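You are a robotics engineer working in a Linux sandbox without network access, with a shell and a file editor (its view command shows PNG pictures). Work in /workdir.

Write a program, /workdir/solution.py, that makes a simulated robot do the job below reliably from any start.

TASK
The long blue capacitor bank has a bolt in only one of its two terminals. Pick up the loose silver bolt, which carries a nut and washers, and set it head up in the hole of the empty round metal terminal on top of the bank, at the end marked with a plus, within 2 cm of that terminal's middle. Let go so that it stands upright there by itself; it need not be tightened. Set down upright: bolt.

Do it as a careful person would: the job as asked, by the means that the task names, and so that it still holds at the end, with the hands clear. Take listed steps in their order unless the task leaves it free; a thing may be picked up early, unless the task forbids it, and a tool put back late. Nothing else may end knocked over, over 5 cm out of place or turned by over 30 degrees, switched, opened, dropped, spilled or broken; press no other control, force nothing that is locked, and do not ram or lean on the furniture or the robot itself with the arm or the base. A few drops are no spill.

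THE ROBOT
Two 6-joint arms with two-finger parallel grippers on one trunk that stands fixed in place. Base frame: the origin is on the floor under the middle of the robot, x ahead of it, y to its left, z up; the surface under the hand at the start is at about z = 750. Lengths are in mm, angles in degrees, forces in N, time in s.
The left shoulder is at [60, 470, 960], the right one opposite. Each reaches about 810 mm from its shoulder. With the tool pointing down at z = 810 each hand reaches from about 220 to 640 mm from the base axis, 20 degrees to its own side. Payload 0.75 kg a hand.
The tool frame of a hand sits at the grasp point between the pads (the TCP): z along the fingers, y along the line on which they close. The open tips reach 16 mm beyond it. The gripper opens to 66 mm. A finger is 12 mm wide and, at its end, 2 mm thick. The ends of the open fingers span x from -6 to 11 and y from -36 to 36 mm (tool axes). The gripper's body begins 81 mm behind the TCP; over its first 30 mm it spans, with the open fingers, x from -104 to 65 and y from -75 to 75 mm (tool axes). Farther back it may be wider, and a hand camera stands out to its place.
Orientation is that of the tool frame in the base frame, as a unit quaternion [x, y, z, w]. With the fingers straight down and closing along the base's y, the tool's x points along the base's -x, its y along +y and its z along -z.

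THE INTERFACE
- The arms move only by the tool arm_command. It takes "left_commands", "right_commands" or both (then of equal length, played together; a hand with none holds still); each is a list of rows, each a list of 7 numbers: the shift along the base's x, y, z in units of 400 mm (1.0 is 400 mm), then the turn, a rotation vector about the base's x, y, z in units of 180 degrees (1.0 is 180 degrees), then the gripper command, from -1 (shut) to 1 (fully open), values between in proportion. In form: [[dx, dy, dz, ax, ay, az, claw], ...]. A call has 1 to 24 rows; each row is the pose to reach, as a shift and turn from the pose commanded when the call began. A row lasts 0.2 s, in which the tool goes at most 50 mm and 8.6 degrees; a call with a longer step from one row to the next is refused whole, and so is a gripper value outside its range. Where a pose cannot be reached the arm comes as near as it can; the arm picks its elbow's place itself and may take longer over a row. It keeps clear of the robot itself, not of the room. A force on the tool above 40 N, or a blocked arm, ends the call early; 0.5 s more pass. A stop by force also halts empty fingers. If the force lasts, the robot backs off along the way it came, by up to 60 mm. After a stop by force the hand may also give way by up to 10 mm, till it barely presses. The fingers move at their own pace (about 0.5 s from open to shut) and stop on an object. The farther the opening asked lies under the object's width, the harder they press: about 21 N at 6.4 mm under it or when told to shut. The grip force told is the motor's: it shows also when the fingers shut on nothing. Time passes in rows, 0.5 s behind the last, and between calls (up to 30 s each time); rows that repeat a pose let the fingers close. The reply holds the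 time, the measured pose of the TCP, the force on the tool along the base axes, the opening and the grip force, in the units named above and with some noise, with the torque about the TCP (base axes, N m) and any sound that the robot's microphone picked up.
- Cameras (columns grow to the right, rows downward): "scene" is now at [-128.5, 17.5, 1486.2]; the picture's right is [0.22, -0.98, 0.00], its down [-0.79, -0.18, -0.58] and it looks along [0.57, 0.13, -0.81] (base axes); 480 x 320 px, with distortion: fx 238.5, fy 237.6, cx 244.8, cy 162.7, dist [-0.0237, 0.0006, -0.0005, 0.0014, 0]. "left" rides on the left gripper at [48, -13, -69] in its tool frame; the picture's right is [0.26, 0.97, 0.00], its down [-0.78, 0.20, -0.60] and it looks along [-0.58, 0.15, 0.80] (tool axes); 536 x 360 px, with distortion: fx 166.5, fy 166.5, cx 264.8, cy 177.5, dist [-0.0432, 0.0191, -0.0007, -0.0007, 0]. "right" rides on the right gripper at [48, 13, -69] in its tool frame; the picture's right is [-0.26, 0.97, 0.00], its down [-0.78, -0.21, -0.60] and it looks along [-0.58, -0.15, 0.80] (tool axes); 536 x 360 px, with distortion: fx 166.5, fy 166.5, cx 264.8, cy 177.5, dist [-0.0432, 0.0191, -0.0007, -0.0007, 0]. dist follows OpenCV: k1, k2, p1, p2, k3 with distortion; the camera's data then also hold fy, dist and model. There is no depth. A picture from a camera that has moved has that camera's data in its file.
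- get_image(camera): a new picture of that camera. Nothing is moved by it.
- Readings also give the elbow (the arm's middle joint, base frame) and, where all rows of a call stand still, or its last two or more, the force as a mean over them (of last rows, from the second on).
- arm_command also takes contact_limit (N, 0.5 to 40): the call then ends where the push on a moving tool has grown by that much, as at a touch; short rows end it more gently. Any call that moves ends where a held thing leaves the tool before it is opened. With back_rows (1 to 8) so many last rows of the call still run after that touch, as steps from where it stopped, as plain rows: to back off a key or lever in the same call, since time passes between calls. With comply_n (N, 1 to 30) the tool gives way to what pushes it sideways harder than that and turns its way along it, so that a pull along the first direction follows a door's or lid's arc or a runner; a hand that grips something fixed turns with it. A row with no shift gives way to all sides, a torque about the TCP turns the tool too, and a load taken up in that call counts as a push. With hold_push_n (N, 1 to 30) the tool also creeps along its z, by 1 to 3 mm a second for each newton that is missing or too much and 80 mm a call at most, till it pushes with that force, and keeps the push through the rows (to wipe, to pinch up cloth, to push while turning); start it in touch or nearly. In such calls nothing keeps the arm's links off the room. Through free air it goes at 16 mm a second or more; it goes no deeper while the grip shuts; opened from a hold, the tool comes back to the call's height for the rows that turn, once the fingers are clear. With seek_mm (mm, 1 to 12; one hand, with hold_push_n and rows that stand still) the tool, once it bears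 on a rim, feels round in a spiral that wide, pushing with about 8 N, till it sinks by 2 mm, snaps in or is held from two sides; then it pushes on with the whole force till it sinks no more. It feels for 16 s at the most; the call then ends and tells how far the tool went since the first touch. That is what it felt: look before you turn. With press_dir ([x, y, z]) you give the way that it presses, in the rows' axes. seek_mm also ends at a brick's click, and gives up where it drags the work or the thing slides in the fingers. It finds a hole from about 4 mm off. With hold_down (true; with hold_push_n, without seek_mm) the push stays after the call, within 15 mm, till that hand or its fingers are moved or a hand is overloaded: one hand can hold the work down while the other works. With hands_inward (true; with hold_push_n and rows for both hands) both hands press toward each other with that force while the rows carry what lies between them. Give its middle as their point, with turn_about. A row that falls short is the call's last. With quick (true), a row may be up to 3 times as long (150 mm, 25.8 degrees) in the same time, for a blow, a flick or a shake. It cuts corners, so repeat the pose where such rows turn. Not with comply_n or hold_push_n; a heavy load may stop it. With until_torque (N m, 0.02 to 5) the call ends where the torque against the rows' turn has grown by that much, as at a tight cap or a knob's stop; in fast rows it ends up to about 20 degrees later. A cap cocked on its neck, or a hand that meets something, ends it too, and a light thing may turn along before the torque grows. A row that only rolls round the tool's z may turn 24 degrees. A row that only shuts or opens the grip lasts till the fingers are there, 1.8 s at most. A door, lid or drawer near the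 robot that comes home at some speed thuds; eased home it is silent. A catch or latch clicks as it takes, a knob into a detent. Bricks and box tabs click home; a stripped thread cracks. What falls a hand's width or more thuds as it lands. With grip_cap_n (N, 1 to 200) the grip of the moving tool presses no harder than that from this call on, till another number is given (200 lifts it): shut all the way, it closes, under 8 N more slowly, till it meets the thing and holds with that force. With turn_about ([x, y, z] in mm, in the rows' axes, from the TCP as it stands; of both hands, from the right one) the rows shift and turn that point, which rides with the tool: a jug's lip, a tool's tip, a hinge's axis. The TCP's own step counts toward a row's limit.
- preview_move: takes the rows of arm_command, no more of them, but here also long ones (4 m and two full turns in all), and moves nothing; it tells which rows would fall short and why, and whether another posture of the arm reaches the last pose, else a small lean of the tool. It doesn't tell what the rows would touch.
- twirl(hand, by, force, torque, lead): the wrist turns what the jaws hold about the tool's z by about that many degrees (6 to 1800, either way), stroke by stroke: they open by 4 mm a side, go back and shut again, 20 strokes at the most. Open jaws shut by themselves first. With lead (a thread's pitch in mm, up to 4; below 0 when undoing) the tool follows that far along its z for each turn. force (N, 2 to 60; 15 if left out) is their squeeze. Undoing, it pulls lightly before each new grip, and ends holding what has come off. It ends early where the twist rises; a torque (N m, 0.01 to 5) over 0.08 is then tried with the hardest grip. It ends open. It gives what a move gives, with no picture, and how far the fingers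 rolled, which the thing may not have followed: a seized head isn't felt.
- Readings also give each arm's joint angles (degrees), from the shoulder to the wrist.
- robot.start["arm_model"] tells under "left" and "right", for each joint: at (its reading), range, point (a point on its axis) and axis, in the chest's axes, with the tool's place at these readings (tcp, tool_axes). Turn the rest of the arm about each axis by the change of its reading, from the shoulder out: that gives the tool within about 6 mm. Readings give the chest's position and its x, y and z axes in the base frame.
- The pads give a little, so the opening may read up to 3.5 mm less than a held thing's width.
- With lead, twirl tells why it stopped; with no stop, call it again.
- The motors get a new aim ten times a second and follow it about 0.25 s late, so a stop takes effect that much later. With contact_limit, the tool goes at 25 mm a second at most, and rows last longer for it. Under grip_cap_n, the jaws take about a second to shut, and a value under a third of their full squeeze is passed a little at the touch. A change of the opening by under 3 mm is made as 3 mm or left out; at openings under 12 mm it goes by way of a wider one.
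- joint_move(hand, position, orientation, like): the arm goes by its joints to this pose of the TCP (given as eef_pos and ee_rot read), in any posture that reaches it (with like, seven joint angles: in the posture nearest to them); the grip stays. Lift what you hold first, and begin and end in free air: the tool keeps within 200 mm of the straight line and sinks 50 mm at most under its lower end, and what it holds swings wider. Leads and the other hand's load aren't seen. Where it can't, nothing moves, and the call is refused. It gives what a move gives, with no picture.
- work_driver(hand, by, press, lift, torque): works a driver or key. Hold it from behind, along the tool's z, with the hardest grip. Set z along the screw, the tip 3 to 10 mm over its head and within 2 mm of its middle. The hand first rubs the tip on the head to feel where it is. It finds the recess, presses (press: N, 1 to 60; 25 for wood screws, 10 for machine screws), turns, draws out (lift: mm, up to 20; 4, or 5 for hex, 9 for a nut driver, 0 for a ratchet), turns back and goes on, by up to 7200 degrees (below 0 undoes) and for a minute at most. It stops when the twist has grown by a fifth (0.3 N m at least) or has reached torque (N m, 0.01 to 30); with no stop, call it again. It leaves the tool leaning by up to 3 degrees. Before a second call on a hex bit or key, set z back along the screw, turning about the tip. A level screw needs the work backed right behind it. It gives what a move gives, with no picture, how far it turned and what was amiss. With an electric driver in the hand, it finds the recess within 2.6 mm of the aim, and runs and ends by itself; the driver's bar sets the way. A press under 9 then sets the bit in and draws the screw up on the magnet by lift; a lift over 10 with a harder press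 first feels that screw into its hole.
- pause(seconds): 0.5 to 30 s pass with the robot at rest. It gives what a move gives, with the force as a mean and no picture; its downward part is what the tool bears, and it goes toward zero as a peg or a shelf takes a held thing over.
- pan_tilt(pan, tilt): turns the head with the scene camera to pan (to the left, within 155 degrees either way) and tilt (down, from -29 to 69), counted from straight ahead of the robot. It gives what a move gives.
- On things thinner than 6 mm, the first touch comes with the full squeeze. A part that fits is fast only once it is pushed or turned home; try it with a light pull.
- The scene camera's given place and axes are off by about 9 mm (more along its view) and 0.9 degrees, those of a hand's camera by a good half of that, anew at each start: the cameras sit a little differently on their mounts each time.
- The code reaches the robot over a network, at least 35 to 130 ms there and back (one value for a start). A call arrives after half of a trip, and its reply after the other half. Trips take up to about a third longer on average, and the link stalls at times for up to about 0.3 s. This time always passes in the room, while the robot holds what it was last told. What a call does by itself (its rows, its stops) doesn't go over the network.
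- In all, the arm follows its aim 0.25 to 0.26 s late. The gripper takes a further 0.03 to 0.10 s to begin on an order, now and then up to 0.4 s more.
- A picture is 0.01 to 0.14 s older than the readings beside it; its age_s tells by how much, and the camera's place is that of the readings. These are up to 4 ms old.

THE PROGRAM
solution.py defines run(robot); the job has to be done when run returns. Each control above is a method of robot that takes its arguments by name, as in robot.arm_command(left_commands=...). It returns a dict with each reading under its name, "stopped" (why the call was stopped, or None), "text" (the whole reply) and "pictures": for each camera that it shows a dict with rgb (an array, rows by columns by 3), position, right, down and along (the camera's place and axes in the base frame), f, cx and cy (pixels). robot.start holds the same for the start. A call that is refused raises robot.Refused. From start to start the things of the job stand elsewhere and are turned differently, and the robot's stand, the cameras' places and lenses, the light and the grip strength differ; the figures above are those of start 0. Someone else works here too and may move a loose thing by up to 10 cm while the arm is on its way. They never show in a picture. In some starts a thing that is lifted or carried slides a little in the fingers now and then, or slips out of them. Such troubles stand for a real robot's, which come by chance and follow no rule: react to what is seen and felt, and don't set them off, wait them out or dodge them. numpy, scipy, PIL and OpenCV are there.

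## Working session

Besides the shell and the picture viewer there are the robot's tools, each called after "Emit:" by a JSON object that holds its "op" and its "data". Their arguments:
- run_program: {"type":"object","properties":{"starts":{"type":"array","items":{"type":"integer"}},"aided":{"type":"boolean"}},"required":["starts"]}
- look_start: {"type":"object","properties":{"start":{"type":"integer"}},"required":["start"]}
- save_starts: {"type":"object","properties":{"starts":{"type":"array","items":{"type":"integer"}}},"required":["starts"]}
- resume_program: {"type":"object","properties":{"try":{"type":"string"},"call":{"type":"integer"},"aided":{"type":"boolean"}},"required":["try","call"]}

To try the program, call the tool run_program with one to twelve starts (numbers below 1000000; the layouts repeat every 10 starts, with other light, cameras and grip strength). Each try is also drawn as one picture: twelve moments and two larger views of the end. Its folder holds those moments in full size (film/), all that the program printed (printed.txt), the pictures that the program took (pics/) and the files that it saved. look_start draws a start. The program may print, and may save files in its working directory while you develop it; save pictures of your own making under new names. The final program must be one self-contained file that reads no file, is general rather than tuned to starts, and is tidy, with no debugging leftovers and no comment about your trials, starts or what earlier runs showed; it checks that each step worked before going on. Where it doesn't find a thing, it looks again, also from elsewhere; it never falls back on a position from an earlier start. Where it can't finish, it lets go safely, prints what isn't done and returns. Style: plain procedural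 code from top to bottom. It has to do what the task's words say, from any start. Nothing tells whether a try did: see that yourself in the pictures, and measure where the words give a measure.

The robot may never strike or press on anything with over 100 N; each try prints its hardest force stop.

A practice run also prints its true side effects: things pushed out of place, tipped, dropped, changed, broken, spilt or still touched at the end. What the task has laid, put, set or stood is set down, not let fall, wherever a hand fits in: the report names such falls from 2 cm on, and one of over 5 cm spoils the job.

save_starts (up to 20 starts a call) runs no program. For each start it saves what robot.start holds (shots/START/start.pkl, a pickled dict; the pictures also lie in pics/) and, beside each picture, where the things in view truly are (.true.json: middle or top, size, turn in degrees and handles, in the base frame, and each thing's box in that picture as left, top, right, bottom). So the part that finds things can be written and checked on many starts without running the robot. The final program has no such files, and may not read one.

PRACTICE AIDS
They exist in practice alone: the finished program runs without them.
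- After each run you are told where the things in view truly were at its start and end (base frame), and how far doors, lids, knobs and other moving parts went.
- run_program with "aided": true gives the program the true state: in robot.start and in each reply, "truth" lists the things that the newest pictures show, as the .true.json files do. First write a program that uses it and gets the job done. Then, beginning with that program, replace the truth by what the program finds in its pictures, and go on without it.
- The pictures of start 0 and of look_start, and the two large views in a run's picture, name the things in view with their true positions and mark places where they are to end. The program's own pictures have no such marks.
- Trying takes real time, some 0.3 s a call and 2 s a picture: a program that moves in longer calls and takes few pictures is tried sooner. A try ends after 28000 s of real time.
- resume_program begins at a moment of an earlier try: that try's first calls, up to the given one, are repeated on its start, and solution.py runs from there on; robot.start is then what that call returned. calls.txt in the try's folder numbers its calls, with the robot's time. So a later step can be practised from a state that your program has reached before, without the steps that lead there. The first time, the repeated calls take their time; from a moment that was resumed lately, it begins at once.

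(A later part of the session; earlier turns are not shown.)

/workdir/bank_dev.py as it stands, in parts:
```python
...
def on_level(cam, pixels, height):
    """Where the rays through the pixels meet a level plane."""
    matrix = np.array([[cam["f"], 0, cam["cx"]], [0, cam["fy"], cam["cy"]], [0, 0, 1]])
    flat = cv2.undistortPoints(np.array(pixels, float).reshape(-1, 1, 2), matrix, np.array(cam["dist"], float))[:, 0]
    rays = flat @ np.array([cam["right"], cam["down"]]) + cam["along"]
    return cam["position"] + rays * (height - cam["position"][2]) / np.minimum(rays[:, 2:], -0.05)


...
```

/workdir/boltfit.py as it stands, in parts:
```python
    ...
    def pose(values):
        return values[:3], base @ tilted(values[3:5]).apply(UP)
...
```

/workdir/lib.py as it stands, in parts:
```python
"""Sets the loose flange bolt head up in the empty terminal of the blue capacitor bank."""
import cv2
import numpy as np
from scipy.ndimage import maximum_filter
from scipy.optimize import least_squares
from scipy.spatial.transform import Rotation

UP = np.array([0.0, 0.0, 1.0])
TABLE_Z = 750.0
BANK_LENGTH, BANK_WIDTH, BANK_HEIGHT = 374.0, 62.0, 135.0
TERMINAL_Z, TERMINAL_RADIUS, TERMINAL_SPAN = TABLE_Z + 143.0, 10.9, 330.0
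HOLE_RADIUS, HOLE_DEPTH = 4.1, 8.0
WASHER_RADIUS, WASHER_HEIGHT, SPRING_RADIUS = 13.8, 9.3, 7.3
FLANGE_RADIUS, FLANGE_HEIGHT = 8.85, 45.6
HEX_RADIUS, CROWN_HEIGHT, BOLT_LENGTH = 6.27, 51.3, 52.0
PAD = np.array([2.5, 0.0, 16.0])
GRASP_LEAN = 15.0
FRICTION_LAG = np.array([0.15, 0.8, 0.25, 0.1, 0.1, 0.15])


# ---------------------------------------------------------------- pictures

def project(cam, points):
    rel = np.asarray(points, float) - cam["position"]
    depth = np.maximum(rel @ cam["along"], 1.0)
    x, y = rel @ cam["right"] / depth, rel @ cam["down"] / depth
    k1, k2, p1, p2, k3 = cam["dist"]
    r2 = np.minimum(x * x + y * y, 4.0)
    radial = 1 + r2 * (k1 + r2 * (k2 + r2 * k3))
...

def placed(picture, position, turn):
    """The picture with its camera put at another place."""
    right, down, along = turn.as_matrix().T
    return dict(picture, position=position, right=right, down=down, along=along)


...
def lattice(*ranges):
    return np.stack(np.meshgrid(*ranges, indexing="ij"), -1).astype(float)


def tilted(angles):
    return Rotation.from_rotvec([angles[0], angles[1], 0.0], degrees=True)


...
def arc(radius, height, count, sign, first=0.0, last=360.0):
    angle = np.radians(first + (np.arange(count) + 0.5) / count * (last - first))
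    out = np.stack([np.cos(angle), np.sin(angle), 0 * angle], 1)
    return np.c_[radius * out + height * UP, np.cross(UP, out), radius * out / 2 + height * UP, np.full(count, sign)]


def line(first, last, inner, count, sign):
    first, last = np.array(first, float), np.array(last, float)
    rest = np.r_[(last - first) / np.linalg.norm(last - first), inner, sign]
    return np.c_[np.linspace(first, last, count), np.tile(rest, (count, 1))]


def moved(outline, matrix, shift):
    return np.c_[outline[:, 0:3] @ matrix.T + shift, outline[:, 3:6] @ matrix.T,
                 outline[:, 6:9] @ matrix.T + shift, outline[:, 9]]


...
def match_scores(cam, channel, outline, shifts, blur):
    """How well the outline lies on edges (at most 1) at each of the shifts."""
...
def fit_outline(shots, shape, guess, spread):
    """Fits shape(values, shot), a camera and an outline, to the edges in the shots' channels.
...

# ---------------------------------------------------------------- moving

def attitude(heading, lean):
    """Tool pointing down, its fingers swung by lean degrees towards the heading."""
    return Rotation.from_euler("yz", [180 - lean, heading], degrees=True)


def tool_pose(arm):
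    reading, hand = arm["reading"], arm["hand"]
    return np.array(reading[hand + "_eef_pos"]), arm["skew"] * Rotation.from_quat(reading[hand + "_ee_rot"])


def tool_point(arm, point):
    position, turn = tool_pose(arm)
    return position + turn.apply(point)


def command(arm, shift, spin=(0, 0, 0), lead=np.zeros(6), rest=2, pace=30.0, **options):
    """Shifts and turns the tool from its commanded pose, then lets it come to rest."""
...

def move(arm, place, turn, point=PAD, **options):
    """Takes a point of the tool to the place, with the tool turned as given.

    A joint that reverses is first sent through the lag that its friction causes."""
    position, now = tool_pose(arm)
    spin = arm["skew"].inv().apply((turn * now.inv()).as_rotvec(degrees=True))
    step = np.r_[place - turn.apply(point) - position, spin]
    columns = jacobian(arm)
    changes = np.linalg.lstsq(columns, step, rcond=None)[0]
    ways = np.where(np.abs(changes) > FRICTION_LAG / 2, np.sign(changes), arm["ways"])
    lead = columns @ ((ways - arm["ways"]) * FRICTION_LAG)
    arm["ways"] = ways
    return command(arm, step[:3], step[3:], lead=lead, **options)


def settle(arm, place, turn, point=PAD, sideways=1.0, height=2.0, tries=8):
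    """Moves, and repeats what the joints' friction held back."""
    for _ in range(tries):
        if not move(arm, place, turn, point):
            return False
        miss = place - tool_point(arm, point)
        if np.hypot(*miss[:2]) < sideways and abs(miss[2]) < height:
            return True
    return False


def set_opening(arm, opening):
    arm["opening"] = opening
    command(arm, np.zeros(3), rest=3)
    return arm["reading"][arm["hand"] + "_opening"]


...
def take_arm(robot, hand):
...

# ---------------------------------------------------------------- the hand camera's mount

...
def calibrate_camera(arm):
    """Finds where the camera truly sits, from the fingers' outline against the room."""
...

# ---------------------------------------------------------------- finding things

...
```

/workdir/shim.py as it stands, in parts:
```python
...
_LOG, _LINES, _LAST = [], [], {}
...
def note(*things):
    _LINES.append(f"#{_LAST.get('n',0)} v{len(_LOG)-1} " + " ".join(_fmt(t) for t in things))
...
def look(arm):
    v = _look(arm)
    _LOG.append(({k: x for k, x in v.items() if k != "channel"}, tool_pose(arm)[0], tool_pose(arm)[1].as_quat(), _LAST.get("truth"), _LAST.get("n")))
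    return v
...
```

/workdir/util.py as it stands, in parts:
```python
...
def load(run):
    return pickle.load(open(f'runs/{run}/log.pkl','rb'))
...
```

View /tmp/see.png

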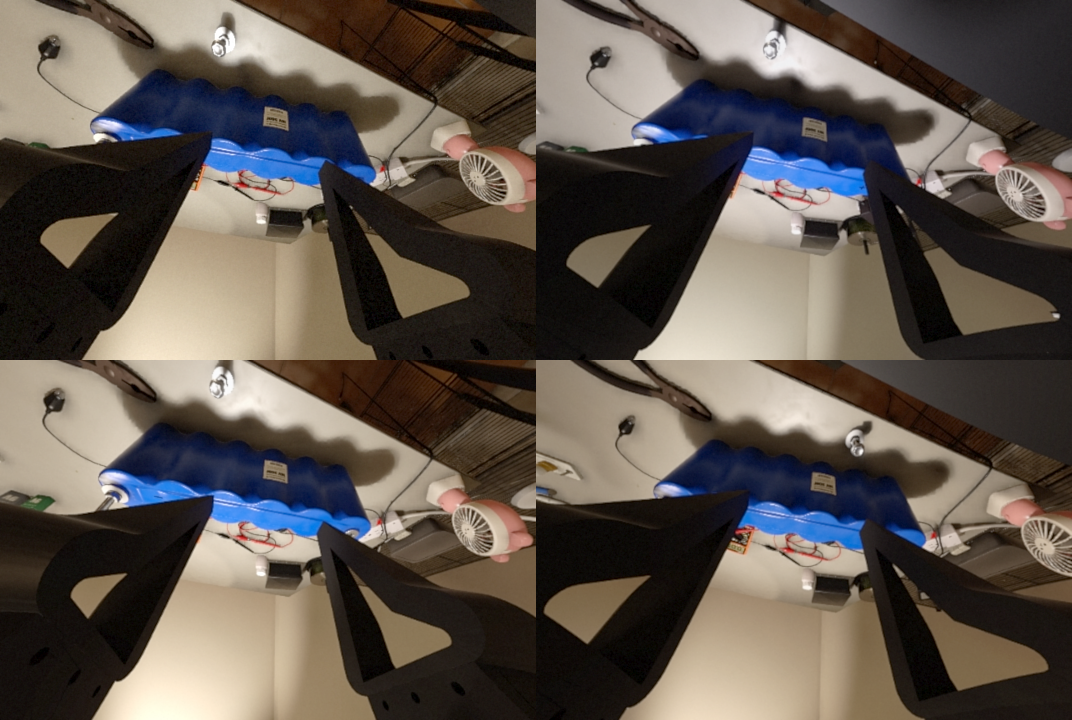

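```bash
cd /workdir && python - <<'EOF'
lib=open('lib.py').read()
def between(a,b): return lib[lib.index(a):lib.index(b)]
head='''"""Sets the loose flange bolt head up in the empty terminal of the blue capacitor bank.

The head camera finds the bank. The left hand's camera finds the terminal and the bolt, and
measures both from several sides, because the arm's own readings are some degrees off. The
bolt is held by its flange behind the pads, where their ledges keep it from sliding out.
"""
import cv2
import numpy as np
from scipy.ndimage import maximum_filter
from scipy.optimize import least_squares, minimize
from scipy.spatial.transform import Rotation

UP = np.array([0.0, 0.0, 1.0])
TABLE_Z = 750.0
BANK_WIDTH, BANK_HEIGHT, TERMINAL_SPAN = 62.0, 135.0, 316.0
TERMINAL_HEIGHT, TERMINAL_RADIUS, HOLE_RADIUS = 143.0, 10.9, 4.1
WASHER_HEIGHT, WASHER_RADIUS, SPRING_RADIUS = 9.3, 13.8, 7.3
FLANGE_HEIGHT, FLANGE_RADIUS = 45.6, 8.85
CROWN_HEIGHT, HEX_RADIUS = 51.3, 6.27

GRIP_POINT = np.array([1.5, 0.0, 4.0])  # where the flange is held, in the tool's axes
GRIP_LEAN = 15.0  # keeps the gripper's body clear of the bank and of the robot's deck
GRIP_FORCE = 6.0
JOINT_LAG = np.array([0.15, 0.8, 0.25, 0.1, 0.1, 0.15])  # degrees lost to friction
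CLEAR_Z = 1130.0


'''
pics=between('# ---------------------------------------------------------------- pictures','# ---------------------------------------------------------------- moving')
pics=pics.replace('''def placed(''','''def on_level(cam, points, height):
    """Where the camera's rays through the points meet a level plane."""
    rays = points - cam["position"]
    return cam["position"] + rays * (height - cam["position"][2]) / np.minimum(rays[..., 2:], -1e-3)


def pixel_rays(cam, pixels):
    matrix = np.array([[cam["f"], 0, cam["cx"]], [0, cam["fy"], cam["cy"]], [0, 0, 1]])
    flat = cv2.undistortPoints(np.array(pixels, float).reshape(-1, 1, 2), matrix, np.array(cam["dist"], float))
    return flat[:, 0] @ np.array([cam["right"], cam["down"]]) + cam["along"]


def placed(''')
mov=between('# ---------------------------------------------------------------- moving',"# ---------------------------------------------------------------- the hand camera's mount")
mov=mov[:mov.index('def settle')]+mov[mov.index('def set_opening'):]
mov=mov.replace('FRICTION_LAG','JOINT_LAG').replace('point=PAD','point=GRIP_POINT')
mount=between("# ---------------------------------------------------------------- the hand camera's mount",'# ---------------------------------------------------------------- finding things')
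open('src/a_base.py','w').write(head+pics+mov+mount)
EOF
cat > src/b_find.py <<'EOF'
# ---------------------------------------------------------------- the bank

def bank_ends(values):
    x, y, yaw = values
    half = TERMINAL_SPAN / 2 * np.array([np.cos(np.radians(yaw)), np.sin(np.radians(yaw)), 0])
    return np.array([x, y, TABLE_Z]) + np.outer([-1, 1], half)


def bank_in(picture):
    """The places on the table under the bank's terminals, and how well it covers a blue patch."""
    red, green, blue = np.moveaxis(cv2.GaussianBlur(picture["rgb"].astype(np.float32), (0, 0), 0.8), 2, 0)
    mask = (((blue - red) / (blue + red + 15) > 0.3) & (blue > green)).astype(np.uint8)
    _, labels, stats, _ = cv2.connectedComponentsWithStats(cv2.morphologyEx(mask, cv2.MORPH_CLOSE, np.ones((5, 5))))
    ring = arc(BANK_WIDTH / 2, 0.0, 12, 0)[:, :3]
    cell = np.vstack([ring, ring + BANK_HEIGHT * UP])

    def misfit(values, patch):
        corners = project(picture, (bank_ends(values)[:, None] + cell).reshape(-1, 3))
        hull = cv2.convexHull((16 * corners).astype(np.int32))
        shape = cv2.fillConvexPoly(np.zeros(patch.shape, np.uint8), hull, 255, cv2.LINE_AA, 4) / 255
        common = shape[patch].sum()
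        return 1 - common / (shape.sum() + patch.sum() - common)

    ends, cover = None, 0.0
    for label in 1 + np.argsort(-stats[1:, cv2.CC_STAT_AREA])[:3]:
        patch = labels == label
        rays = pixel_rays(picture, np.argwhere(patch)[:, ::-1])
        middle = on_level(picture, picture["position"] + rays, TABLE_Z + BANK_HEIGHT / 2).mean(0)
        guess = min((np.r_[middle[:2], yaw] for yaw in range(0, 180, 15)), key=lambda values: misfit(values, patch))
        simplex = guess + np.vstack([np.zeros(3), np.diag([15, 15, 6])])
        fit = minimize(misfit, guess, (patch,), "Nelder-Mead", options={"initial_simplex": simplex, "xatol": 0.5})
        if 1 - fit.fun > cover:
            ends, cover = bank_ends(fit.x), 1 - fit.fun
    return ends, cover


def find_bank(arm):
    """The places on the table under the bank's terminals, the left one first, or None."""
    robot = arm["robot"]
    withdraw(arm, 400.0)
    for gaze in (None, (0, 55), (30, 50), (-30, 50), (0, 35)):
        if gaze:
            robot.pan_tilt(pan=gaze[0], tilt=gaze[1])
        ends, cover = bank_in(robot.get_image(camera="scene")["pictures"]["scene"])
        note("BANK", ends, cover)
        if cover > 0.55:
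            return ends[np.argsort(-ends[:, 1])]
    return None


def bank_heading(ends):
    """The direction across the bank, away from the robot."""
    along = ends[0] - ends[1]
    return np.degrees(np.arctan(-along[0] / along[1]))


# ---------------------------------------------------------------- round parts

WASHER = np.vstack([arc(WASHER_RADIUS, 0.0, 16, 0, 60, 140), arc(WASHER_RADIUS, 0.0, 16, 0, -140, -60),
                    arc(WASHER_RADIUS, -0.8, 18, 0, -60, 60), arc(SPRING_RADIUS, 0.7, 10, -1, -70, 70)])
FLANGE = np.vstack([arc(FLANGE_RADIUS, FLANGE_HEIGHT - CROWN_HEIGHT, 12, 0, 20, 110),
                    arc(FLANGE_RADIUS, FLANGE_HEIGHT - CROWN_HEIGHT, 12, 0, -110, -20)])
TERMINAL = np.vstack([arc(TERMINAL_RADIUS, 0.0, 48, 1), arc(HOLE_RADIUS, 0.0, 12, -1, 90, 270)])


def hexagon(yaw):
    """The rim of the head's top, with a corner towards the yaw."""
    side = line([HEX_RADIUS, -2.2, 0], [HEX_RADIUS, 2.2, 0], [0, 0, 0], 4, 1)
    turns = Rotation.from_euler("z", yaw + np.arange(30, 360, 60)[:, None], degrees=True)
    return np.vstack([moved(side, matrix, 0.0) for matrix in turns.as_matrix()])


def facing(view, place, outline):
    """The outline, turned about the vertical so that its x points to the camera."""
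    towards = view["position"] - place
    return moved(outline, Rotation.from_euler("z", np.arctan2(towards[1], towards[0])).as_matrix(), 0.0)


def disc_near(view, outline, place, radius, heights=(0.0,)):
    """The middle of a level round part, and which points of its outline are borne out."""
    span = np.arange(-radius, radius + 0.1, 1.0)
    places = (place + lattice(span, span, heights)).reshape(-1, 3)
    outline = facing(view, place, outline)
    guess = places[match_scores(view, view["channel"], outline[::2], places, 1.0).argmax()]
    return fit_outline([view], lambda values, shot: (shot, moved(outline, np.eye(3), values)), guess, [8, 8, 8])


def head_near(view, place, radius):
    """The middle of the top of the bolt's head, and the share of its rim that is borne out."""
    span, yaws = np.arange(-radius, radius + 0.1, 0.6), np.arange(0, 60, 10)
    places = (place + lattice(span, span, [0.0])).reshape(-1, 3)
    flange = facing(view, place, FLANGE)
    scores = np.array([match_scores(view, view["channel"], np.vstack([hexagon(yaw), flange[::2]]), places, 0.8)
                       for yaw in yaws])
    turn, spot = np.unravel_index(scores.argmax(), scores.shape)

    def shape(values, shot):
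        return shot, moved(np.vstack([hexagon(values[3]), flange]), np.eye(3), values[:3])

    values, borne = fit_outline([view], shape, np.r_[places[spot], yaws[turn]], [8, 8, 1.5, 20])
    return values[:3], borne[:24].mean() * (scores.max() > 0.5)


def terminal_near(view, place, radius):
    """The marks of the empty terminal: its middle at height 0, or none."""
    middle, borne = disc_near(dict(view, channel=view["rgb"][..., 0]), TERMINAL, place, radius, (-8, 0, 8))
    note("terminal", middle, borne[:48].mean(), borne[48:].mean())
    return [(0.0, middle)] if borne[:48].mean() > 0.55 else []


def bolt_near(view, foot, radius):
    """The marks of the standing bolt: its washer and head with their heights, as far as seen."""
    washer, borne = disc_near(view, WASHER, foot + WASHER_HEIGHT * UP, radius, (-8, 0, 8))
    head, support = head_near(view, washer + (CROWN_HEIGHT - WASHER_HEIGHT) * UP, 6)
    note("bolt", washer - WASHER_HEIGHT * UP, borne.mean(), head - washer, support)
    if borne.mean() < 0.45:
        return []
    return [(WASHER_HEIGHT, washer)] + [(CROWN_HEIGHT, head)] * int(support > 0.65)


def bolts_in(view, middle):
    """Places near the middle where a bolt seems to stand, the likeliest first."""
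    span = np.arange(-150, 150.1, 2.0)
    places = middle + WASHER_HEIGHT * UP + lattice(span, span, [0.0])[:, :, 0]
    scores = match_scores(view, view["channel"], arc(WASHER_RADIUS, 0.0, 24, 0), places, 0.8)
    peaks = scores == maximum_filter(scores, 7)
    found = []
    for place in places[peaks][np.argsort(-scores[peaks])[:10]]:
        washer, borne = disc_near(view, WASHER, place, 2)
        note("  candidate", washer, borne.mean(), borne[50:].mean())
        if borne.mean() > 0.55:
            found.append((borne.mean(), on_level(view, washer, place[2]) - WASHER_HEIGHT * UP))
    return [foot for _, foot in sorted(found, key=lambda entry: -entry[0])]


# ---------------------------------------------------------------- measuring from several sides

def sighting(arm, marks):
    """Keeps points seen at known heights over a place, in the tool's axes, with the tool's read pose."""
    position, turn = tool_pose(arm)
    return {"position": position, "turn": arm["skew"].inv() * turn,
            "marks": [(height, turn.inv().apply(point - position)) for height, point in marks]}


def ray_misses(miss, ray, sideways, lengthways):
    """A miss at the end of a camera's ray, in units of what is to be expected across and along it."""
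    reach = np.linalg.norm(ray)
    along = miss @ ray / reach
    return np.r_[(miss - along * ray / reach) / sideways, along / lengthways] / reach


def triangulate(arm, sightings, guess):
    """The place that the sightings agree on, or None. Corrects the tool's read attitude by them."""
    prior = arm["skew"].as_rotvec(degrees=True)

    def misses(values):
        skew = Rotation.from_rotvec(values[3:6], degrees=True)
        parts = [(values[3:6] - prior) / 3]
        for seen, drift in zip(sightings, values[6:].reshape(-1, 3)):
            parts.append(drift / (0.1 + 0.012 * np.linalg.norm(seen["position"] - sightings[-1]["position"])))
            for height, point in seen["marks"]:
                miss = (skew * seen["turn"]).inv().apply(values[:3] + height * UP + drift - seen["position"]) - point
                parts.append(ray_misses(miss, point - arm["camera_at"], 0.002, 0.025))
        return np.concatenate(parts)

    fit = least_squares(misses, np.r_[guess, prior, np.zeros(3 * len(sightings))], loss="soft_l1")
    note("triangulate", fit.x[:3], fit.x[3:6], np.abs(fit.fun).max())
    if np.abs(fit.fun).max() > 6:
        return None
    arm["skew"] = Rotation.from_rotvec(fit.x[3:6], degrees=True)
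    return fit.x[:3]


# ---------------------------------------------------------------- the bolt in the hand

def make_grip(flange, axis):
    """A grip tells where the bolt's flange, upward axis and foot are in the tool's axes."""
    return {"flange": flange, "axis": axis, "foot": flange - FLANGE_HEIGHT * axis}


def upright(grip, heading):
    """The tool's attitude that holds the bolt upright."""
    return Rotation.align_vectors([UP], [attitude(heading, 0).apply(grip["axis"])])[0] * attitude(heading, 0)


def holding(arm):
    return arm["opening"] == 0 and arm["reading"][arm["hand"] + "_opening"] > 6


def fit_grip(arm, view, grip):
    """The grip that the view shows near the given one, and the share of the washer's rim that bears it out."""
    level = Rotation.align_vectors([UP], [grip["axis"]])[0]
    view = placed(view, level.apply(arm["camera_at"] - grip["flange"]), level * arm["camera_turn"])
    washer, borne = disc_near(view, WASHER, (WASHER_HEIGHT - FLANGE_HEIGHT) * UP, 10)
    head, support = head_near(view, (CROWN_HEIGHT - FLANGE_HEIGHT) * UP, 4)
    marks = [(WASHER_HEIGHT, washer, 0.0015)] + [(CROWN_HEIGHT, head, 0.004)] * int(support > 0.6)

    # The fingers taper behind the pads, so the opening tells how deep the flange sits.
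    openings = [12.4, 13.8, 14.4, 15.0, 15.5, 17.0]
    depth = np.interp(view["opening"], openings, [-3.8, 0.6, 3.1, 5.0, 5.8, 10.0])
    doubt = np.interp(view["opening"], openings, [1.5, 0.6, 0.6, 0.6, 0.6, 4.0])

    def misses(values):
        flange = grip["flange"] + level.inv().apply(values[:3])
        parts = [(flange - [grip["flange"][0], 0, depth]) / [1.5, 0.3, doubt]]
        for height, point, spread in marks:
            miss = values[:3] + tilted(values[3:]).apply((height - FLANGE_HEIGHT) * UP) - point
            parts.append(ray_misses(miss, point - view["position"], spread, 0.03))
        return np.concatenate(parts)

    values = least_squares(misses, np.zeros(5), loss="soft_l1").x
    axis = (level.inv() * tilted(values[3:])).apply(UP)
    note("held", grip["flange"] + level.inv().apply(values[:3]), "up", tool_pose(arm)[1].apply(axis)[:2], borne.mean(), support, "open", view["opening"])
    return make_grip(grip["flange"] + level.inv().apply(values[:3]), axis), borne.mean()


def check_grip(arm, view, grip):
    """The grip as it is now, also after the bolt has slid or swung in the fingers, or None."""
    if not holding(arm):
        return None
    for swing in (0, 15, -15, 30, 45):
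        axis = Rotation.from_euler("y", swing, degrees=True).apply(grip["axis"])
        found, support = fit_grip(arm, view, make_grip(grip["flange"], axis))
        if np.linalg.norm(found["axis"] - axis) > 0.08:
            found, support = fit_grip(arm, view, found)
        if support > 0.5:
            return found
    return None


EOF
cat > src/c_job.py <<'EOF'
# ---------------------------------------------------------------- the steps of the job

def rise(arm, height):
    position, turn = tool_pose(arm)
    if position[2] < height - 10:
        move(arm, np.r_[position[:2], height], turn, np.zeros(3))


def withdraw(arm, side):
    """Takes the hand up and out to its own side."""
    rise(arm, CLEAR_Z)
    position, turn = tool_pose(arm)
    if (position[1] - side) * side < 0:
        move(arm, np.array([360.0, side, CLEAR_Z]), attitude(0, GRIP_LEAN * holding(arm)), np.zeros(3))


def find_terminal(arm, ends):
    """The middle of the top of the terminal that holds no bolt, or None."""
    for offset in ([-10, 0, 130], [-25, 25, 150], [0, -25, 120]):
        for end in ends + TERMINAL_HEIGHT * UP:
            move(arm, end + offset, attitude(0, GRIP_LEAN))
            view = look(arm)
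            marks = terminal_near(view, end, 55)
            if marks:
                return on_level(view, marks[0][1], end[2])
    return None


def reach_bolt(arm, foot, turn):
    """Brings the open fingers round the bolt's flange. Gives the place of its foot, or None."""
    set_opening(arm, 36.0)
    sightings, level = [], foot[2]
    for side, gap, radius in ((0, 115, 22), (30, 70, 12), (-30, 65, 10), (0, 75, 8), (0, 55, 6), (0, 35, 6)):
        if not move(arm, foot + [0, side, FLANGE_HEIGHT + gap], turn):
            return None
        marks = bolt_near(look(arm), foot, radius)
        if marks:
            sightings.append(sighting(arm, marks))
            foot = triangulate(arm, sightings, foot)
        if foot is None or abs(foot[2] - level) > 25 or not (marks or side):
            return None
    arm["opening"] = 30.0
    for gap in (17, 0):
        if not move(arm, foot + (FLANGE_HEIGHT + gap) * UP, turn):
            return None
    note("LANDED", tool_point(arm, GRIP_POINT) - foot - FLANGE_HEIGHT * UP)
    return foot


def pick_bolt(arm, foot, heading):
    """Takes the standing bolt. Gives the grip and where it stood, or None."""
    turn = attitude(heading, GRIP_LEAN)
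    foot = reach_bolt(arm, foot, turn)
    if foot is None:
        return None
    arm["opening"] = 0.0
    command(arm, np.zeros(3), rest=7, grip_cap_n=GRIP_FORCE)
    position, now = tool_pose(arm)
    expected = make_grip(now.inv().apply(foot + FLANGE_HEIGHT * UP - position), now.inv().apply(UP))
    grip = check_grip(arm, look(arm), expected)
    note("GRIP", arm["reading"]["left_opening"], arm["reading"]["left_gripper_force"], expected["flange"])
    if grip is None:
        set_opening(arm, 36.0)
        return None
    move(arm, foot + 40 * UP, turn, grip["foot"], pace=10.0)
    return grip, foot


def fetch_bolt(arm, ends):
    """Searches the table in front of the bank for the bolt and picks it up."""
    heading, middle = bank_heading(ends), ends.mean(0)
    frame = Rotation.from_euler("z", heading, degrees=True)
    for back, side in ((90, 0), (90, 130), (90, -130), (140, 60), (140, -60), (60, 260), (60, -260)):
        spot = middle + frame.apply([-back, side, 0])
        rise(arm, TABLE_Z + 250)
        move(arm, spot + 250 * UP, attitude(heading, 0))
        for foot in bolts_in(look(arm), spot)[:2]:
            if frame.inv().apply(foot - middle)[0] < 0:
                taken = pick_bolt(arm, foot, heading)
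                if taken:
                    return taken
                rise(arm, TABLE_Z + 250)
    return None


def reach_terminal(arm, grip, terminal):
    """Carries the bolt to 25 mm above the terminal. Gives the last known grip, and the terminal's middle or None."""
    sightings = []
    for side, gap, radius in ((0, 80, 30), (32, 35, 12), (-32, 35, 10), (0, 65, 8), (0, 45, 6), (0, 25, 6)):
        if not move(arm, terminal + [0, side, gap], upright(grip, 0), grip["foot"]):
            return grip, None
        view = look(arm)
        found = check_grip(arm, view, grip)
        if found is None:
            return grip, None
        grip = found
        marks = terminal_near(view, terminal, radius)
        if marks:
            sightings.append(sighting(arm, marks))
            terminal = triangulate(arm, sightings, terminal)
        if terminal is None or not (marks or side or gap < 40):
            return grip, None
    return grip, terminal


def set_bolt(arm, grip, terminal):
    """Lines the bolt up just above the hole and lets it slide in. Gives the last known grip.

    A bolt that meets the thread while its head is pinched is thrown aside; a free one centres itself."""
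    for allowed in (1.0, 1.0, 1.3, 1.3, 1.6, 1.6, 2.0):
        if not move(arm, terminal + 7 * UP, upright(grip, 0), grip["foot"], rest=6):
            break
        found = check_grip(arm, look(arm), grip)
        if found is None:
            break
        grip = found
        miss = tool_point(arm, grip["foot"]) - terminal
        slant = np.hypot(*tool_pose(arm)[1].apply(grip["axis"])[:2])
        note("HOVER", miss, slant)
        if np.hypot(*miss[:2]) < allowed and 3.5 < miss[2] < 10 and slant < 0.05:
            set_opening(arm, 36.0)
            break
        for gap in (45, 25):
            move(arm, terminal + gap * UP, upright(grip, 0), grip["foot"])
    return grip


def put_back(arm, grip, foot, heading):
    """Stands the held bolt where it was taken from."""
    rise(arm, TABLE_Z + 290)
    for gap in (240, 60, 20, 0):
        move(arm, foot + gap * UP, upright(grip, heading), grip["foot"])
    set_opening(arm, 36.0)


def bolt_on_terminal(arm, terminal):
    """Where the bolt's foot stands on or beside the terminal, seen from the lifted hand, or None."""
    for side, gap in ((0, 35), (20, 60), (-20, 60)):
        move(arm, terminal + [0, side, FLANGE_HEIGHT + gap], attitude(0, GRIP_LEAN))
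        view = look(arm)
        marks = bolt_near(view, terminal, 14)
        if marks:
            return on_level(view, marks[0][1], terminal[2] + WASHER_HEIGHT) - WASHER_HEIGHT * UP
    return None


def do_job(arm):
    """Gives None when the bolt stands in the terminal, or else what went wrong."""
    ends = find_bank(arm)
    if ends is None:
        return "the capacitor bank was not found"
    if not calibrate_camera(arm):
        return "the hand camera could not be set up"
    terminal = find_terminal(arm, ends)
    if terminal is None:
        return "no empty terminal was found"
    heading, standing = bank_heading(ends), None
    for _ in range(5):
        taken = pick_bolt(arm, standing, heading) if standing is not None else None
        taken = taken or fetch_bolt(arm, ends)
        if not taken:
            return "no standing bolt could be picked up"
        grip, stood = taken
        rise(arm, terminal[2] + 130)
        grip, measured = reach_terminal(arm, grip, terminal)
        if measured is not None:
            terminal = measured
            grip = set_bolt(arm, grip, terminal)
        if holding(arm):
            put_back(arm, grip, stood, heading)
            standing = stood
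        else:
            standing = bolt_on_terminal(arm, terminal)
            note("RESULT", None if standing is None else standing - terminal)
            if standing is not None and np.hypot(*(standing - terminal)[:2]) < 3:
                return None
    return "the bolt would not go into the hole"


def run(robot):
    withdraw(take_arm(robot, "right"), -400.0)
    arm = take_arm(robot, "left")
    trouble = do_job(arm)
    withdraw(arm, 330.0)
    print(f"Not done: {trouble}." if trouble else "The bolt stands in the plus terminal.")
EOF
cat > build.sh <<'EOF'
#!/bin/bash
# build.sh dev|final [extra.py]
cd /workdir
if [ "$1" = final ]; then cat src/a_base.py src/b_find.py src/c_job.py | grep -vE '^\s*note\(' > solution.py
else cat src/a_base.py src/b_find.py src/c_job.py $2 shim.py > solution.py; fi
python -c "import solution"
EOF
chmod +x build.sh; ./build.sh dev
cat > off.py <<'EOF'
import solution as S, pickle, numpy as np
def views(run):
    out=[]
    for v,pos,q,truth,n in pickle.load(open(f'runs/{run}/log.pkl','rb')):
        out.append(dict(v, channel=160*(v["rgb"][...,:2].mean(2)/160)**0.7, pos=pos, quat=q, truth=truth))
    return out
def flush(pat=''):
    for l in S._LINES:
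        if pat in l: print(l.split(' ',2)[2][:150])
    S._LINES.clear()
EOF
python - <<'EOF'
from off import *
import time
for r in ['029_start11','029_start14','029_start15','023_start10','023_start12','015_start13','015_start17','015_start19']:
    v=views(r)[2]; t=time.time()
    f=S.bolts_in(v, np.r_[v['position'][:2]+[60,0],750])
    sc=sorted([float(l.split()[-2]) for l in S._LINES],reverse=True)[:4]; S._LINES.clear()
    print(r,[x[:2].round() for x in f],v['truth'] and v['truth']['plus terminal bolt']['centre'][:2],sc,round(time.time()-t,1))
EOF
```

```text
029_start11 [array([301., -18.])] [302.0, -20.0] [0.933, 0.467, 0.467, 0.45] 0.2
029_start14 [array([253.,  -0.])] [237.0, -12.0] [0.75, 0.533, 0.517, 0.417] 0.2
029_start15 [array([335., -23.])] [340.0, -26.0] [0.917, 0.517, 0.467, 0.45] 0.2
023_start10 [array([259., 122.])] [248.0, 105.0] [0.817, 0.5, 0.433, 0.433] 0.2
023_start12 [] [302.0, 42.0] [0.533, 0.517, 0.5, 0.467] 0.2
015_start13 [array([315.,   4.])] [304.0, 30.0] [0.967, 0.483, 0.483, 0.45] 0.2
015_start17 [array([245.,   6.])] [236.0, 2.0] [0.85, 0.533, 0.5, 0.483] 0.2
015_start19 [array([241.,  90.])] [250.0, 110.0] [0.867, 0.483, 0.467, 0.417] 0.2
```

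```bash
cd /workdir && ls && cat build.sh && cat src/a_base.py
```

```text
bank_dev.py
bfit.py
boltfit.py
build.sh
common.py
core.py
dev.py
edges.py
exp.py
exp10.py
exp11.py
exp12.py
exp13.py
exp14.py
exp15.py
exp2.py
exp3.py
exp4.py
exp5.py
exp6.py
exp7.py
exp8.py
exp9.py
fba.pkl
fba.py
hb.pkl
hb.py
hb2.py
held.py
kin.py
lib.py
lib_old.py
ls_truth.py
m0.png
m1.png
mk.sh
nt.sh
nt2.sh
off.py
pics
rig.py
runs
see.py
shim.py
shots
solution.py
src
start0
t1.py
tfit.py
util.py
v1.py
v2.py
v3.py
v4.py
v5.py
z.png
z.py
z2.png
zoom.py
#!/bin/bash
# build.sh dev|final [extra.py]
cd /workdir
if [ "$1" = final ]; then cat src/a_base.py src/b_find.py src/c_job.py | grep -vE '^\s*note\(' > solution.py
else cat src/a_base.py src/b_find.py src/c_job.py $2 shim.py > solution.py; fi
python -c "import solution"
"""Sets the loose flange bolt head up in the empty terminal of the blue capacitor bank.

The head camera finds the bank. The left hand's camera finds the terminal and the bolt, and
measures both from several sides, because the arm's own readings are some degrees off. The
bolt is held by its flange behind the pads, where their ledges keep it from sliding out.
"""
import cv2
import numpy as np
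from scipy.ndimage import maximum_filter
from scipy.optimize import least_squares, minimize
from scipy.spatial.transform import Rotation

UP = np.array([0.0, 0.0, 1.0])
TABLE_Z = 750.0
BANK_WIDTH, BANK_HEIGHT, TERMINAL_SPAN = 62.0, 135.0, 316.0
TERMINAL_HEIGHT, TERMINAL_RADIUS, HOLE_RADIUS = 143.0, 10.9, 4.1
WASHER_HEIGHT, WASHER_RADIUS, SPRING_RADIUS = 9.3, 13.8, 7.3
FLANGE_HEIGHT, FLANGE_RADIUS = 45.6, 8.85
CROWN_HEIGHT, HEX_RADIUS = 51.3, 6.27

GRIP_POINT = np.array([1.5, 0.0, 4.0])  # where the flange is held, in the tool's axes
GRIP_LEAN = 15.0  # keeps the gripper's body clear of the bank and of the robot's deck
GRIP_FORCE = 6.0
JOINT_LAG = np.array([0.15, 0.8, 0.25, 0.1, 0.1, 0.15])  # degrees lost to friction
CLEAR_Z = 1130.0


# ---------------------------------------------------------------- pictures

def project(cam, points):
    rel = np.asarray(points, float) - cam["position"]
    depth = np.maximum(rel @ cam["along"], 1.0)
    x, y = rel @ cam["right"] / depth, rel @ cam["down"] / depth
    k1, k2, p1, p2, k3 = cam["dist"]
    r2 = np.minimum(x * x + y * y, 4.0)
    radial = 1 + r2 * (k1 + r2 * (k2 + r2 * k3))
    u = x * radial + 2 * p1 * x * y + p2 * (r2 + 2 * x * x)
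    v = y * radial + p1 * (r2 + 2 * y * y) + 2 * p2 * x * y
    return np.stack([cam["f"] * u + cam["cx"], cam["fy"] * v + cam["cy"]], -1)


def on_level(cam, points, height):
    """Where the camera's rays through the points meet a level plane."""
    rays = points - cam["position"]
    return cam["position"] + rays * (height - cam["position"][2]) / np.minimum(rays[..., 2:], -1e-3)


def pixel_rays(cam, pixels):
    matrix = np.array([[cam["f"], 0, cam["cx"]], [0, cam["fy"], cam["cy"]], [0, 0, 1]])
    flat = cv2.undistortPoints(np.array(pixels, float).reshape(-1, 1, 2), matrix, np.array(cam["dist"], float))
    return flat[:, 0] @ np.array([cam["right"], cam["down"]]) + cam["along"]


def placed(picture, position, turn):
    """The picture with its camera put at another place."""
    right, down, along = turn.as_matrix().T
    return dict(picture, position=position, right=right, down=down, along=along)


def sample(image, pixels):
    flat = pixels.reshape(-1, 2).astype(np.float32)
    grid = np.pad(flat, ((0, -len(flat) % 1024), (0, 0))).reshape(-1, 1024, 2)
    values = cv2.remap(image, grid, None, cv2.INTER_LINEAR, borderMode=cv2.BORDER_CONSTANT)
    return values.reshape(grid.size // 2, -1)[:len(flat)].reshape(pixels.shape[:-1] + image.shape[2:])


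def gradient(channel, blur):
    smooth = cv2.GaussianBlur(channel.astype(np.float32), (0, 0), blur)
    return np.dstack([cv2.Scharr(smooth, cv2.CV_32F, 1, 0), cv2.Scharr(smooth, cv2.CV_32F, 0, 1)]) / 32


def lattice(*ranges):
    return np.stack(np.meshgrid(*ranges, indexing="ij"), -1).astype(float)


def tilted(angles):
    return Rotation.from_rotvec([angles[0], angles[1], 0.0], degrees=True)


# An outline is an array with one row for each of its points: the point, its tangent, a point on
# its inner side, and 1 where that side is the brighter one, -1 where darker, 0 where either.

def arc(radius, height, count, sign, first=0.0, last=360.0):
    angle = np.radians(first + (np.arange(count) + 0.5) / count * (last - first))
    out = np.stack([np.cos(angle), np.sin(angle), 0 * angle], 1)
    return np.c_[radius * out + height * UP, np.cross(UP, out), radius * out / 2 + height * UP, np.full(count, sign)]


def line(first, last, inner, count, sign):
    first, last = np.array(first, float), np.array(last, float)
    rest = np.r_[(last - first) / np.linalg.norm(last - first), inner, sign]
    return np.c_[np.linspace(first, last, count), np.tile(rest, (count, 1))]


def moved(outline, matrix, shift):
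    return np.c_[outline[:, 0:3] @ matrix.T + shift, outline[:, 3:6] @ matrix.T,
                 outline[:, 6:9] @ matrix.T + shift, outline[:, 9]]


def outline_pixels(cam, outline, shifts=0.0):
    """The outline's pixels, and their normals towards the inner side."""
    points = outline[:, 0:3] + shifts
    pixels = project(cam, points)
    run = project(cam, points + 0.1 * outline[:, 3:6]) - pixels
    normals = np.stack([-run[..., 1], run[..., 0]], -1) / (np.linalg.norm(run, axis=-1, keepdims=True) + 1e-9)
    inward = project(cam, outline[:, 6:9] + shifts) - pixels
    return pixels, normals * np.sign((inward * normals).sum(-1, keepdims=True))


def match_scores(cam, channel, outline, shifts, blur):
    """How well the outline lies on edges (at most 1) at each of the shifts."""
    grad = gradient(channel, blur)
    grad /= np.linalg.norm(grad, axis=2, keepdims=True) + 5 / blur
    flat = shifts.reshape(-1, 1, 3)
    scores = []
    for chunk in np.array_split(flat, 1 + len(flat) // 4000):
        pixels, normals = outline_pixels(cam, outline, chunk)
        across = (sample(grad, pixels) * normals).sum(-1)
        scores.append(np.where(outline[:, 9] == 0, np.abs(across), across * outline[:, 9]).mean(-1))
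    return np.concatenate(scores).reshape(shifts.shape[:-1])


def nearest_edges(cam, grad, outline, reach):
    """The strongest edge across each point of the outline, its normal and a weight for it."""
    pixels, normals = outline_pixels(cam, outline)
    steps = np.arange(-reach, reach + 0.01, 0.25)
    found = sample(grad, pixels[:, None] + steps[:, None] * normals[:, None])
    across = (found * normals[:, None]).sum(-1)
    strength = np.where(outline[:, 9:] == 0, np.abs(across), np.maximum(across * outline[:, 9:], 0))
    strength *= across ** 2 / ((found ** 2).sum(-1) + 1e-6)
    best, peak = strength.argmax(1), strength.max(1)
    crest = np.maximum(strength - 0.7 * peak[:, None], 0) * (np.abs(steps - steps[best][:, None]) < 1.6)
    offsets = (crest * steps).sum(1) / (crest.sum(1) + 1e-9)
    weights = peak / (peak + 8) * (best > 0) * (best < len(steps) - 1)
    return pixels + offsets[:, None] * normals, normals, weights


def fit_outline(shots, shape, guess, spread):
    """Fits shape(values, shot), a camera and an outline, to the edges in the shots' channels.

    Gives the values, and for each point of the outlines whether an edge bears it out."""
    grads = [gradient(shot["channel"], 0.7) for shot in shots]
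    values = guess = np.array(guess, float)

    def misses(trial, edges):
        parts = []
        for shot, (pixels, normals, _) in zip(shots, edges):
            cam, outline = shape(trial, shot)
            parts.append(((project(cam, outline[:, :3]) - pixels) * normals).sum(1))
        return np.concatenate(parts)

    for reach in (3.5, 2.5, 2.0, 2.0):
        edges = []
        for shot, grad in zip(shots, grads):
            cam, outline = shape(values, shot)
            edges.append(nearest_edges(cam, grad, outline, reach))
        weights = np.concatenate([found[2] for found in edges])
        values = least_squares(lambda trial: np.r_[weights * misses(trial, edges), 0.3 * (trial - guess) / spread],
                               values, loss="cauchy", f_scale=0.15 * reach, max_nfev=20, ftol=1e-4).x
    return values, (np.abs(misses(values, edges)) < 0.7) & (weights > 0.25)


# ---------------------------------------------------------------- moving

def attitude(heading, lean):
    """Tool pointing down, its fingers swung by lean degrees towards the heading."""
    return Rotation.from_euler("yz", [180 - lean, heading], degrees=True)


def tool_pose(arm):
    reading, hand = arm["reading"], arm["hand"]
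    return np.array(reading[hand + "_eef_pos"]), arm["skew"] * Rotation.from_quat(reading[hand + "_ee_rot"])


def tool_point(arm, point):
    position, turn = tool_pose(arm)
    return position + turn.apply(point)


def command(arm, shift, spin=(0, 0, 0), lead=np.zeros(6), rest=2, pace=30.0, **options):
    """Shifts and turns the tool from its commanded pose, then lets it come to rest."""
    count = int(max(np.linalg.norm(shift) / pace, np.linalg.norm(spin) / 6)) + 1
    steps = [lead + min(k / count, 1.0) * np.r_[shift, spin] for k in range(0 if lead.any() else 1, count + rest + 1)]
    done = np.zeros(6)
    for first in range(0, len(steps), 24):
        rows = [[*((step - done) / [400, 400, 400, 180, 180, 180]), arm["opening"] / 33 - 1] for step in steps[first:first + 24]]
        done = steps[first:first + 24][-1]
        arm["reading"] = arm["robot"].arm_command(**{arm["hand"] + "_commands": rows}, **options)
        if arm["reading"]["stopped"]:
            arm["ways"] = np.zeros(6)
            return False
    return True


def jacobian(arm):
    """The TCP's shift (mm) and turn (degrees) for one degree of each joint, as columns."""
    model, reading = arm["model"], arm["reading"]
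    changes = np.array(reading[arm["hand"] + "_joint angles"]) - model["at"]
    turn, shift, joints = Rotation.from_matrix(np.transpose(reading["chest axes"])), np.zeros(3), []
    for axis, point, change in zip(model["axis"], model["point"], changes):
        if np.any(axis):
            axis, point = turn.apply(axis), turn.apply(point) + shift
            step = Rotation.from_rotvec(change * axis, degrees=True)
            turn, shift = step * turn, step.apply(shift - point) + point
            joints.append((axis, point))
    tcp = turn.apply(model["tcp"]) + shift
    return np.array([np.r_[np.radians(np.cross(axis, tcp - point)), axis] for axis, point in joints]).T


def move(arm, place, turn, point=GRIP_POINT, **options):
    """Takes a point of the tool to the place, with the tool turned as given.

    A joint that reverses is first sent through the lag that its friction causes."""
    position, now = tool_pose(arm)
    spin = arm["skew"].inv().apply((turn * now.inv()).as_rotvec(degrees=True))
    step = np.r_[place - turn.apply(point) - position, spin]
    columns = jacobian(arm)
    changes = np.linalg.lstsq(columns, step, rcond=None)[0]
    ways = np.where(np.abs(changes) > JOINT_LAG / 2, np.sign(changes), arm["ways"])
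    lead = columns @ ((ways - arm["ways"]) * JOINT_LAG)
    arm["ways"] = ways
    return command(arm, step[:3], step[3:], lead=lead, **options)


def set_opening(arm, opening):
    arm["opening"] = opening
    command(arm, np.zeros(3), rest=3)
    return arm["reading"][arm["hand"] + "_opening"]


def look(arm):
    picture = arm["robot"].get_image(camera=arm["hand"])["pictures"][arm["hand"]]
    position, turn = tool_pose(arm)
    view = placed(picture, position + turn.apply(arm["camera_at"]), turn * arm["camera_turn"])
    return dict(view, channel=160 * (picture["rgb"][..., :2].mean(2) / 160) ** 0.7, opening=arm["reading"][arm["hand"] + "_opening"])


def take_arm(robot, hand):
    arm = {"robot": robot, "hand": hand, "reading": robot.start, "opening": 66.0, "skew": Rotation.identity(),
           "model": robot.start["arm_model"][hand], "ways": np.zeros(6)}
    picture = robot.start["pictures"][hand]
    position, turn = tool_pose(arm)
    arm["camera_at"] = turn.inv().apply(picture["position"] - position)
    arm["camera_turn"] = turn.inv() * Rotation.from_matrix(np.c_[picture["right"], picture["down"], picture["along"]])
    return arm


# ---------------------------------------------------------------- the hand camera's mount

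def finger_outline(opening):
    inner = [2.5, 3.0, 0.0]
    finger = np.vstack([line([-3.1, 0.16, 14], [-16.1, 3.83, -22], inner, 18, -1),
                        line([7.77, 2.81, 14], [11.73, 11.75, -6], inner, 14, -1),
                        line([-0.4, -0.05, 16], [5.4, -0.05, 16], inner, 5, -1)])
    return np.vstack([moved(finger, np.diag([1.0, side, 1.0]), [0, side * opening / 2, 0]) for side in (-1, 1)])


def fit_mount(shots, at, turn):
    def shape(values, shot):
        cam = placed(shot, at + values[:3], Rotation.from_rotvec(values[3:], degrees=True) * turn)
        return cam, finger_outline(shot["opening"])

    shifts = lattice(*[np.arange(-18, 19, 1.5)] * 3)
    scores = sum(match_scores(placed(shot, at, turn), shot["channel"], finger_outline(shot["opening"]), -shifts, 2.0)
                 for shot in shots)
    guess = np.r_[shifts.reshape(-1, 3)[scores.argmax()], 0, 0, 0]
    values, borne = fit_outline(shots, shape, guess, [5, 5, 5, 0.5, 0.5, 0.5])
    return at + values[:3], Rotation.from_rotvec(values[3:], degrees=True) * turn, borne.mean()


def calibrate_camera(arm):
    """Finds where the camera truly sits, from the fingers' outline against the room."""
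    for heading, lean in ((-20, 55), (0, 45), (-35, 35)):
        move(arm, np.array([430.0, 120.0, 1090.0]), attitude(heading, lean))
        shots = []
        for opening in (40.0, 66.0):
            set_opening(arm, opening)
            shots.append(look(arm))
        at, turn, support = fit_mount(shots, arm["camera_at"], arm["camera_turn"])
        note("mount", at, support)
        if support > 0.75:
            arm["camera_at"], arm["camera_turn"] = at, turn
            return True
    return False
```

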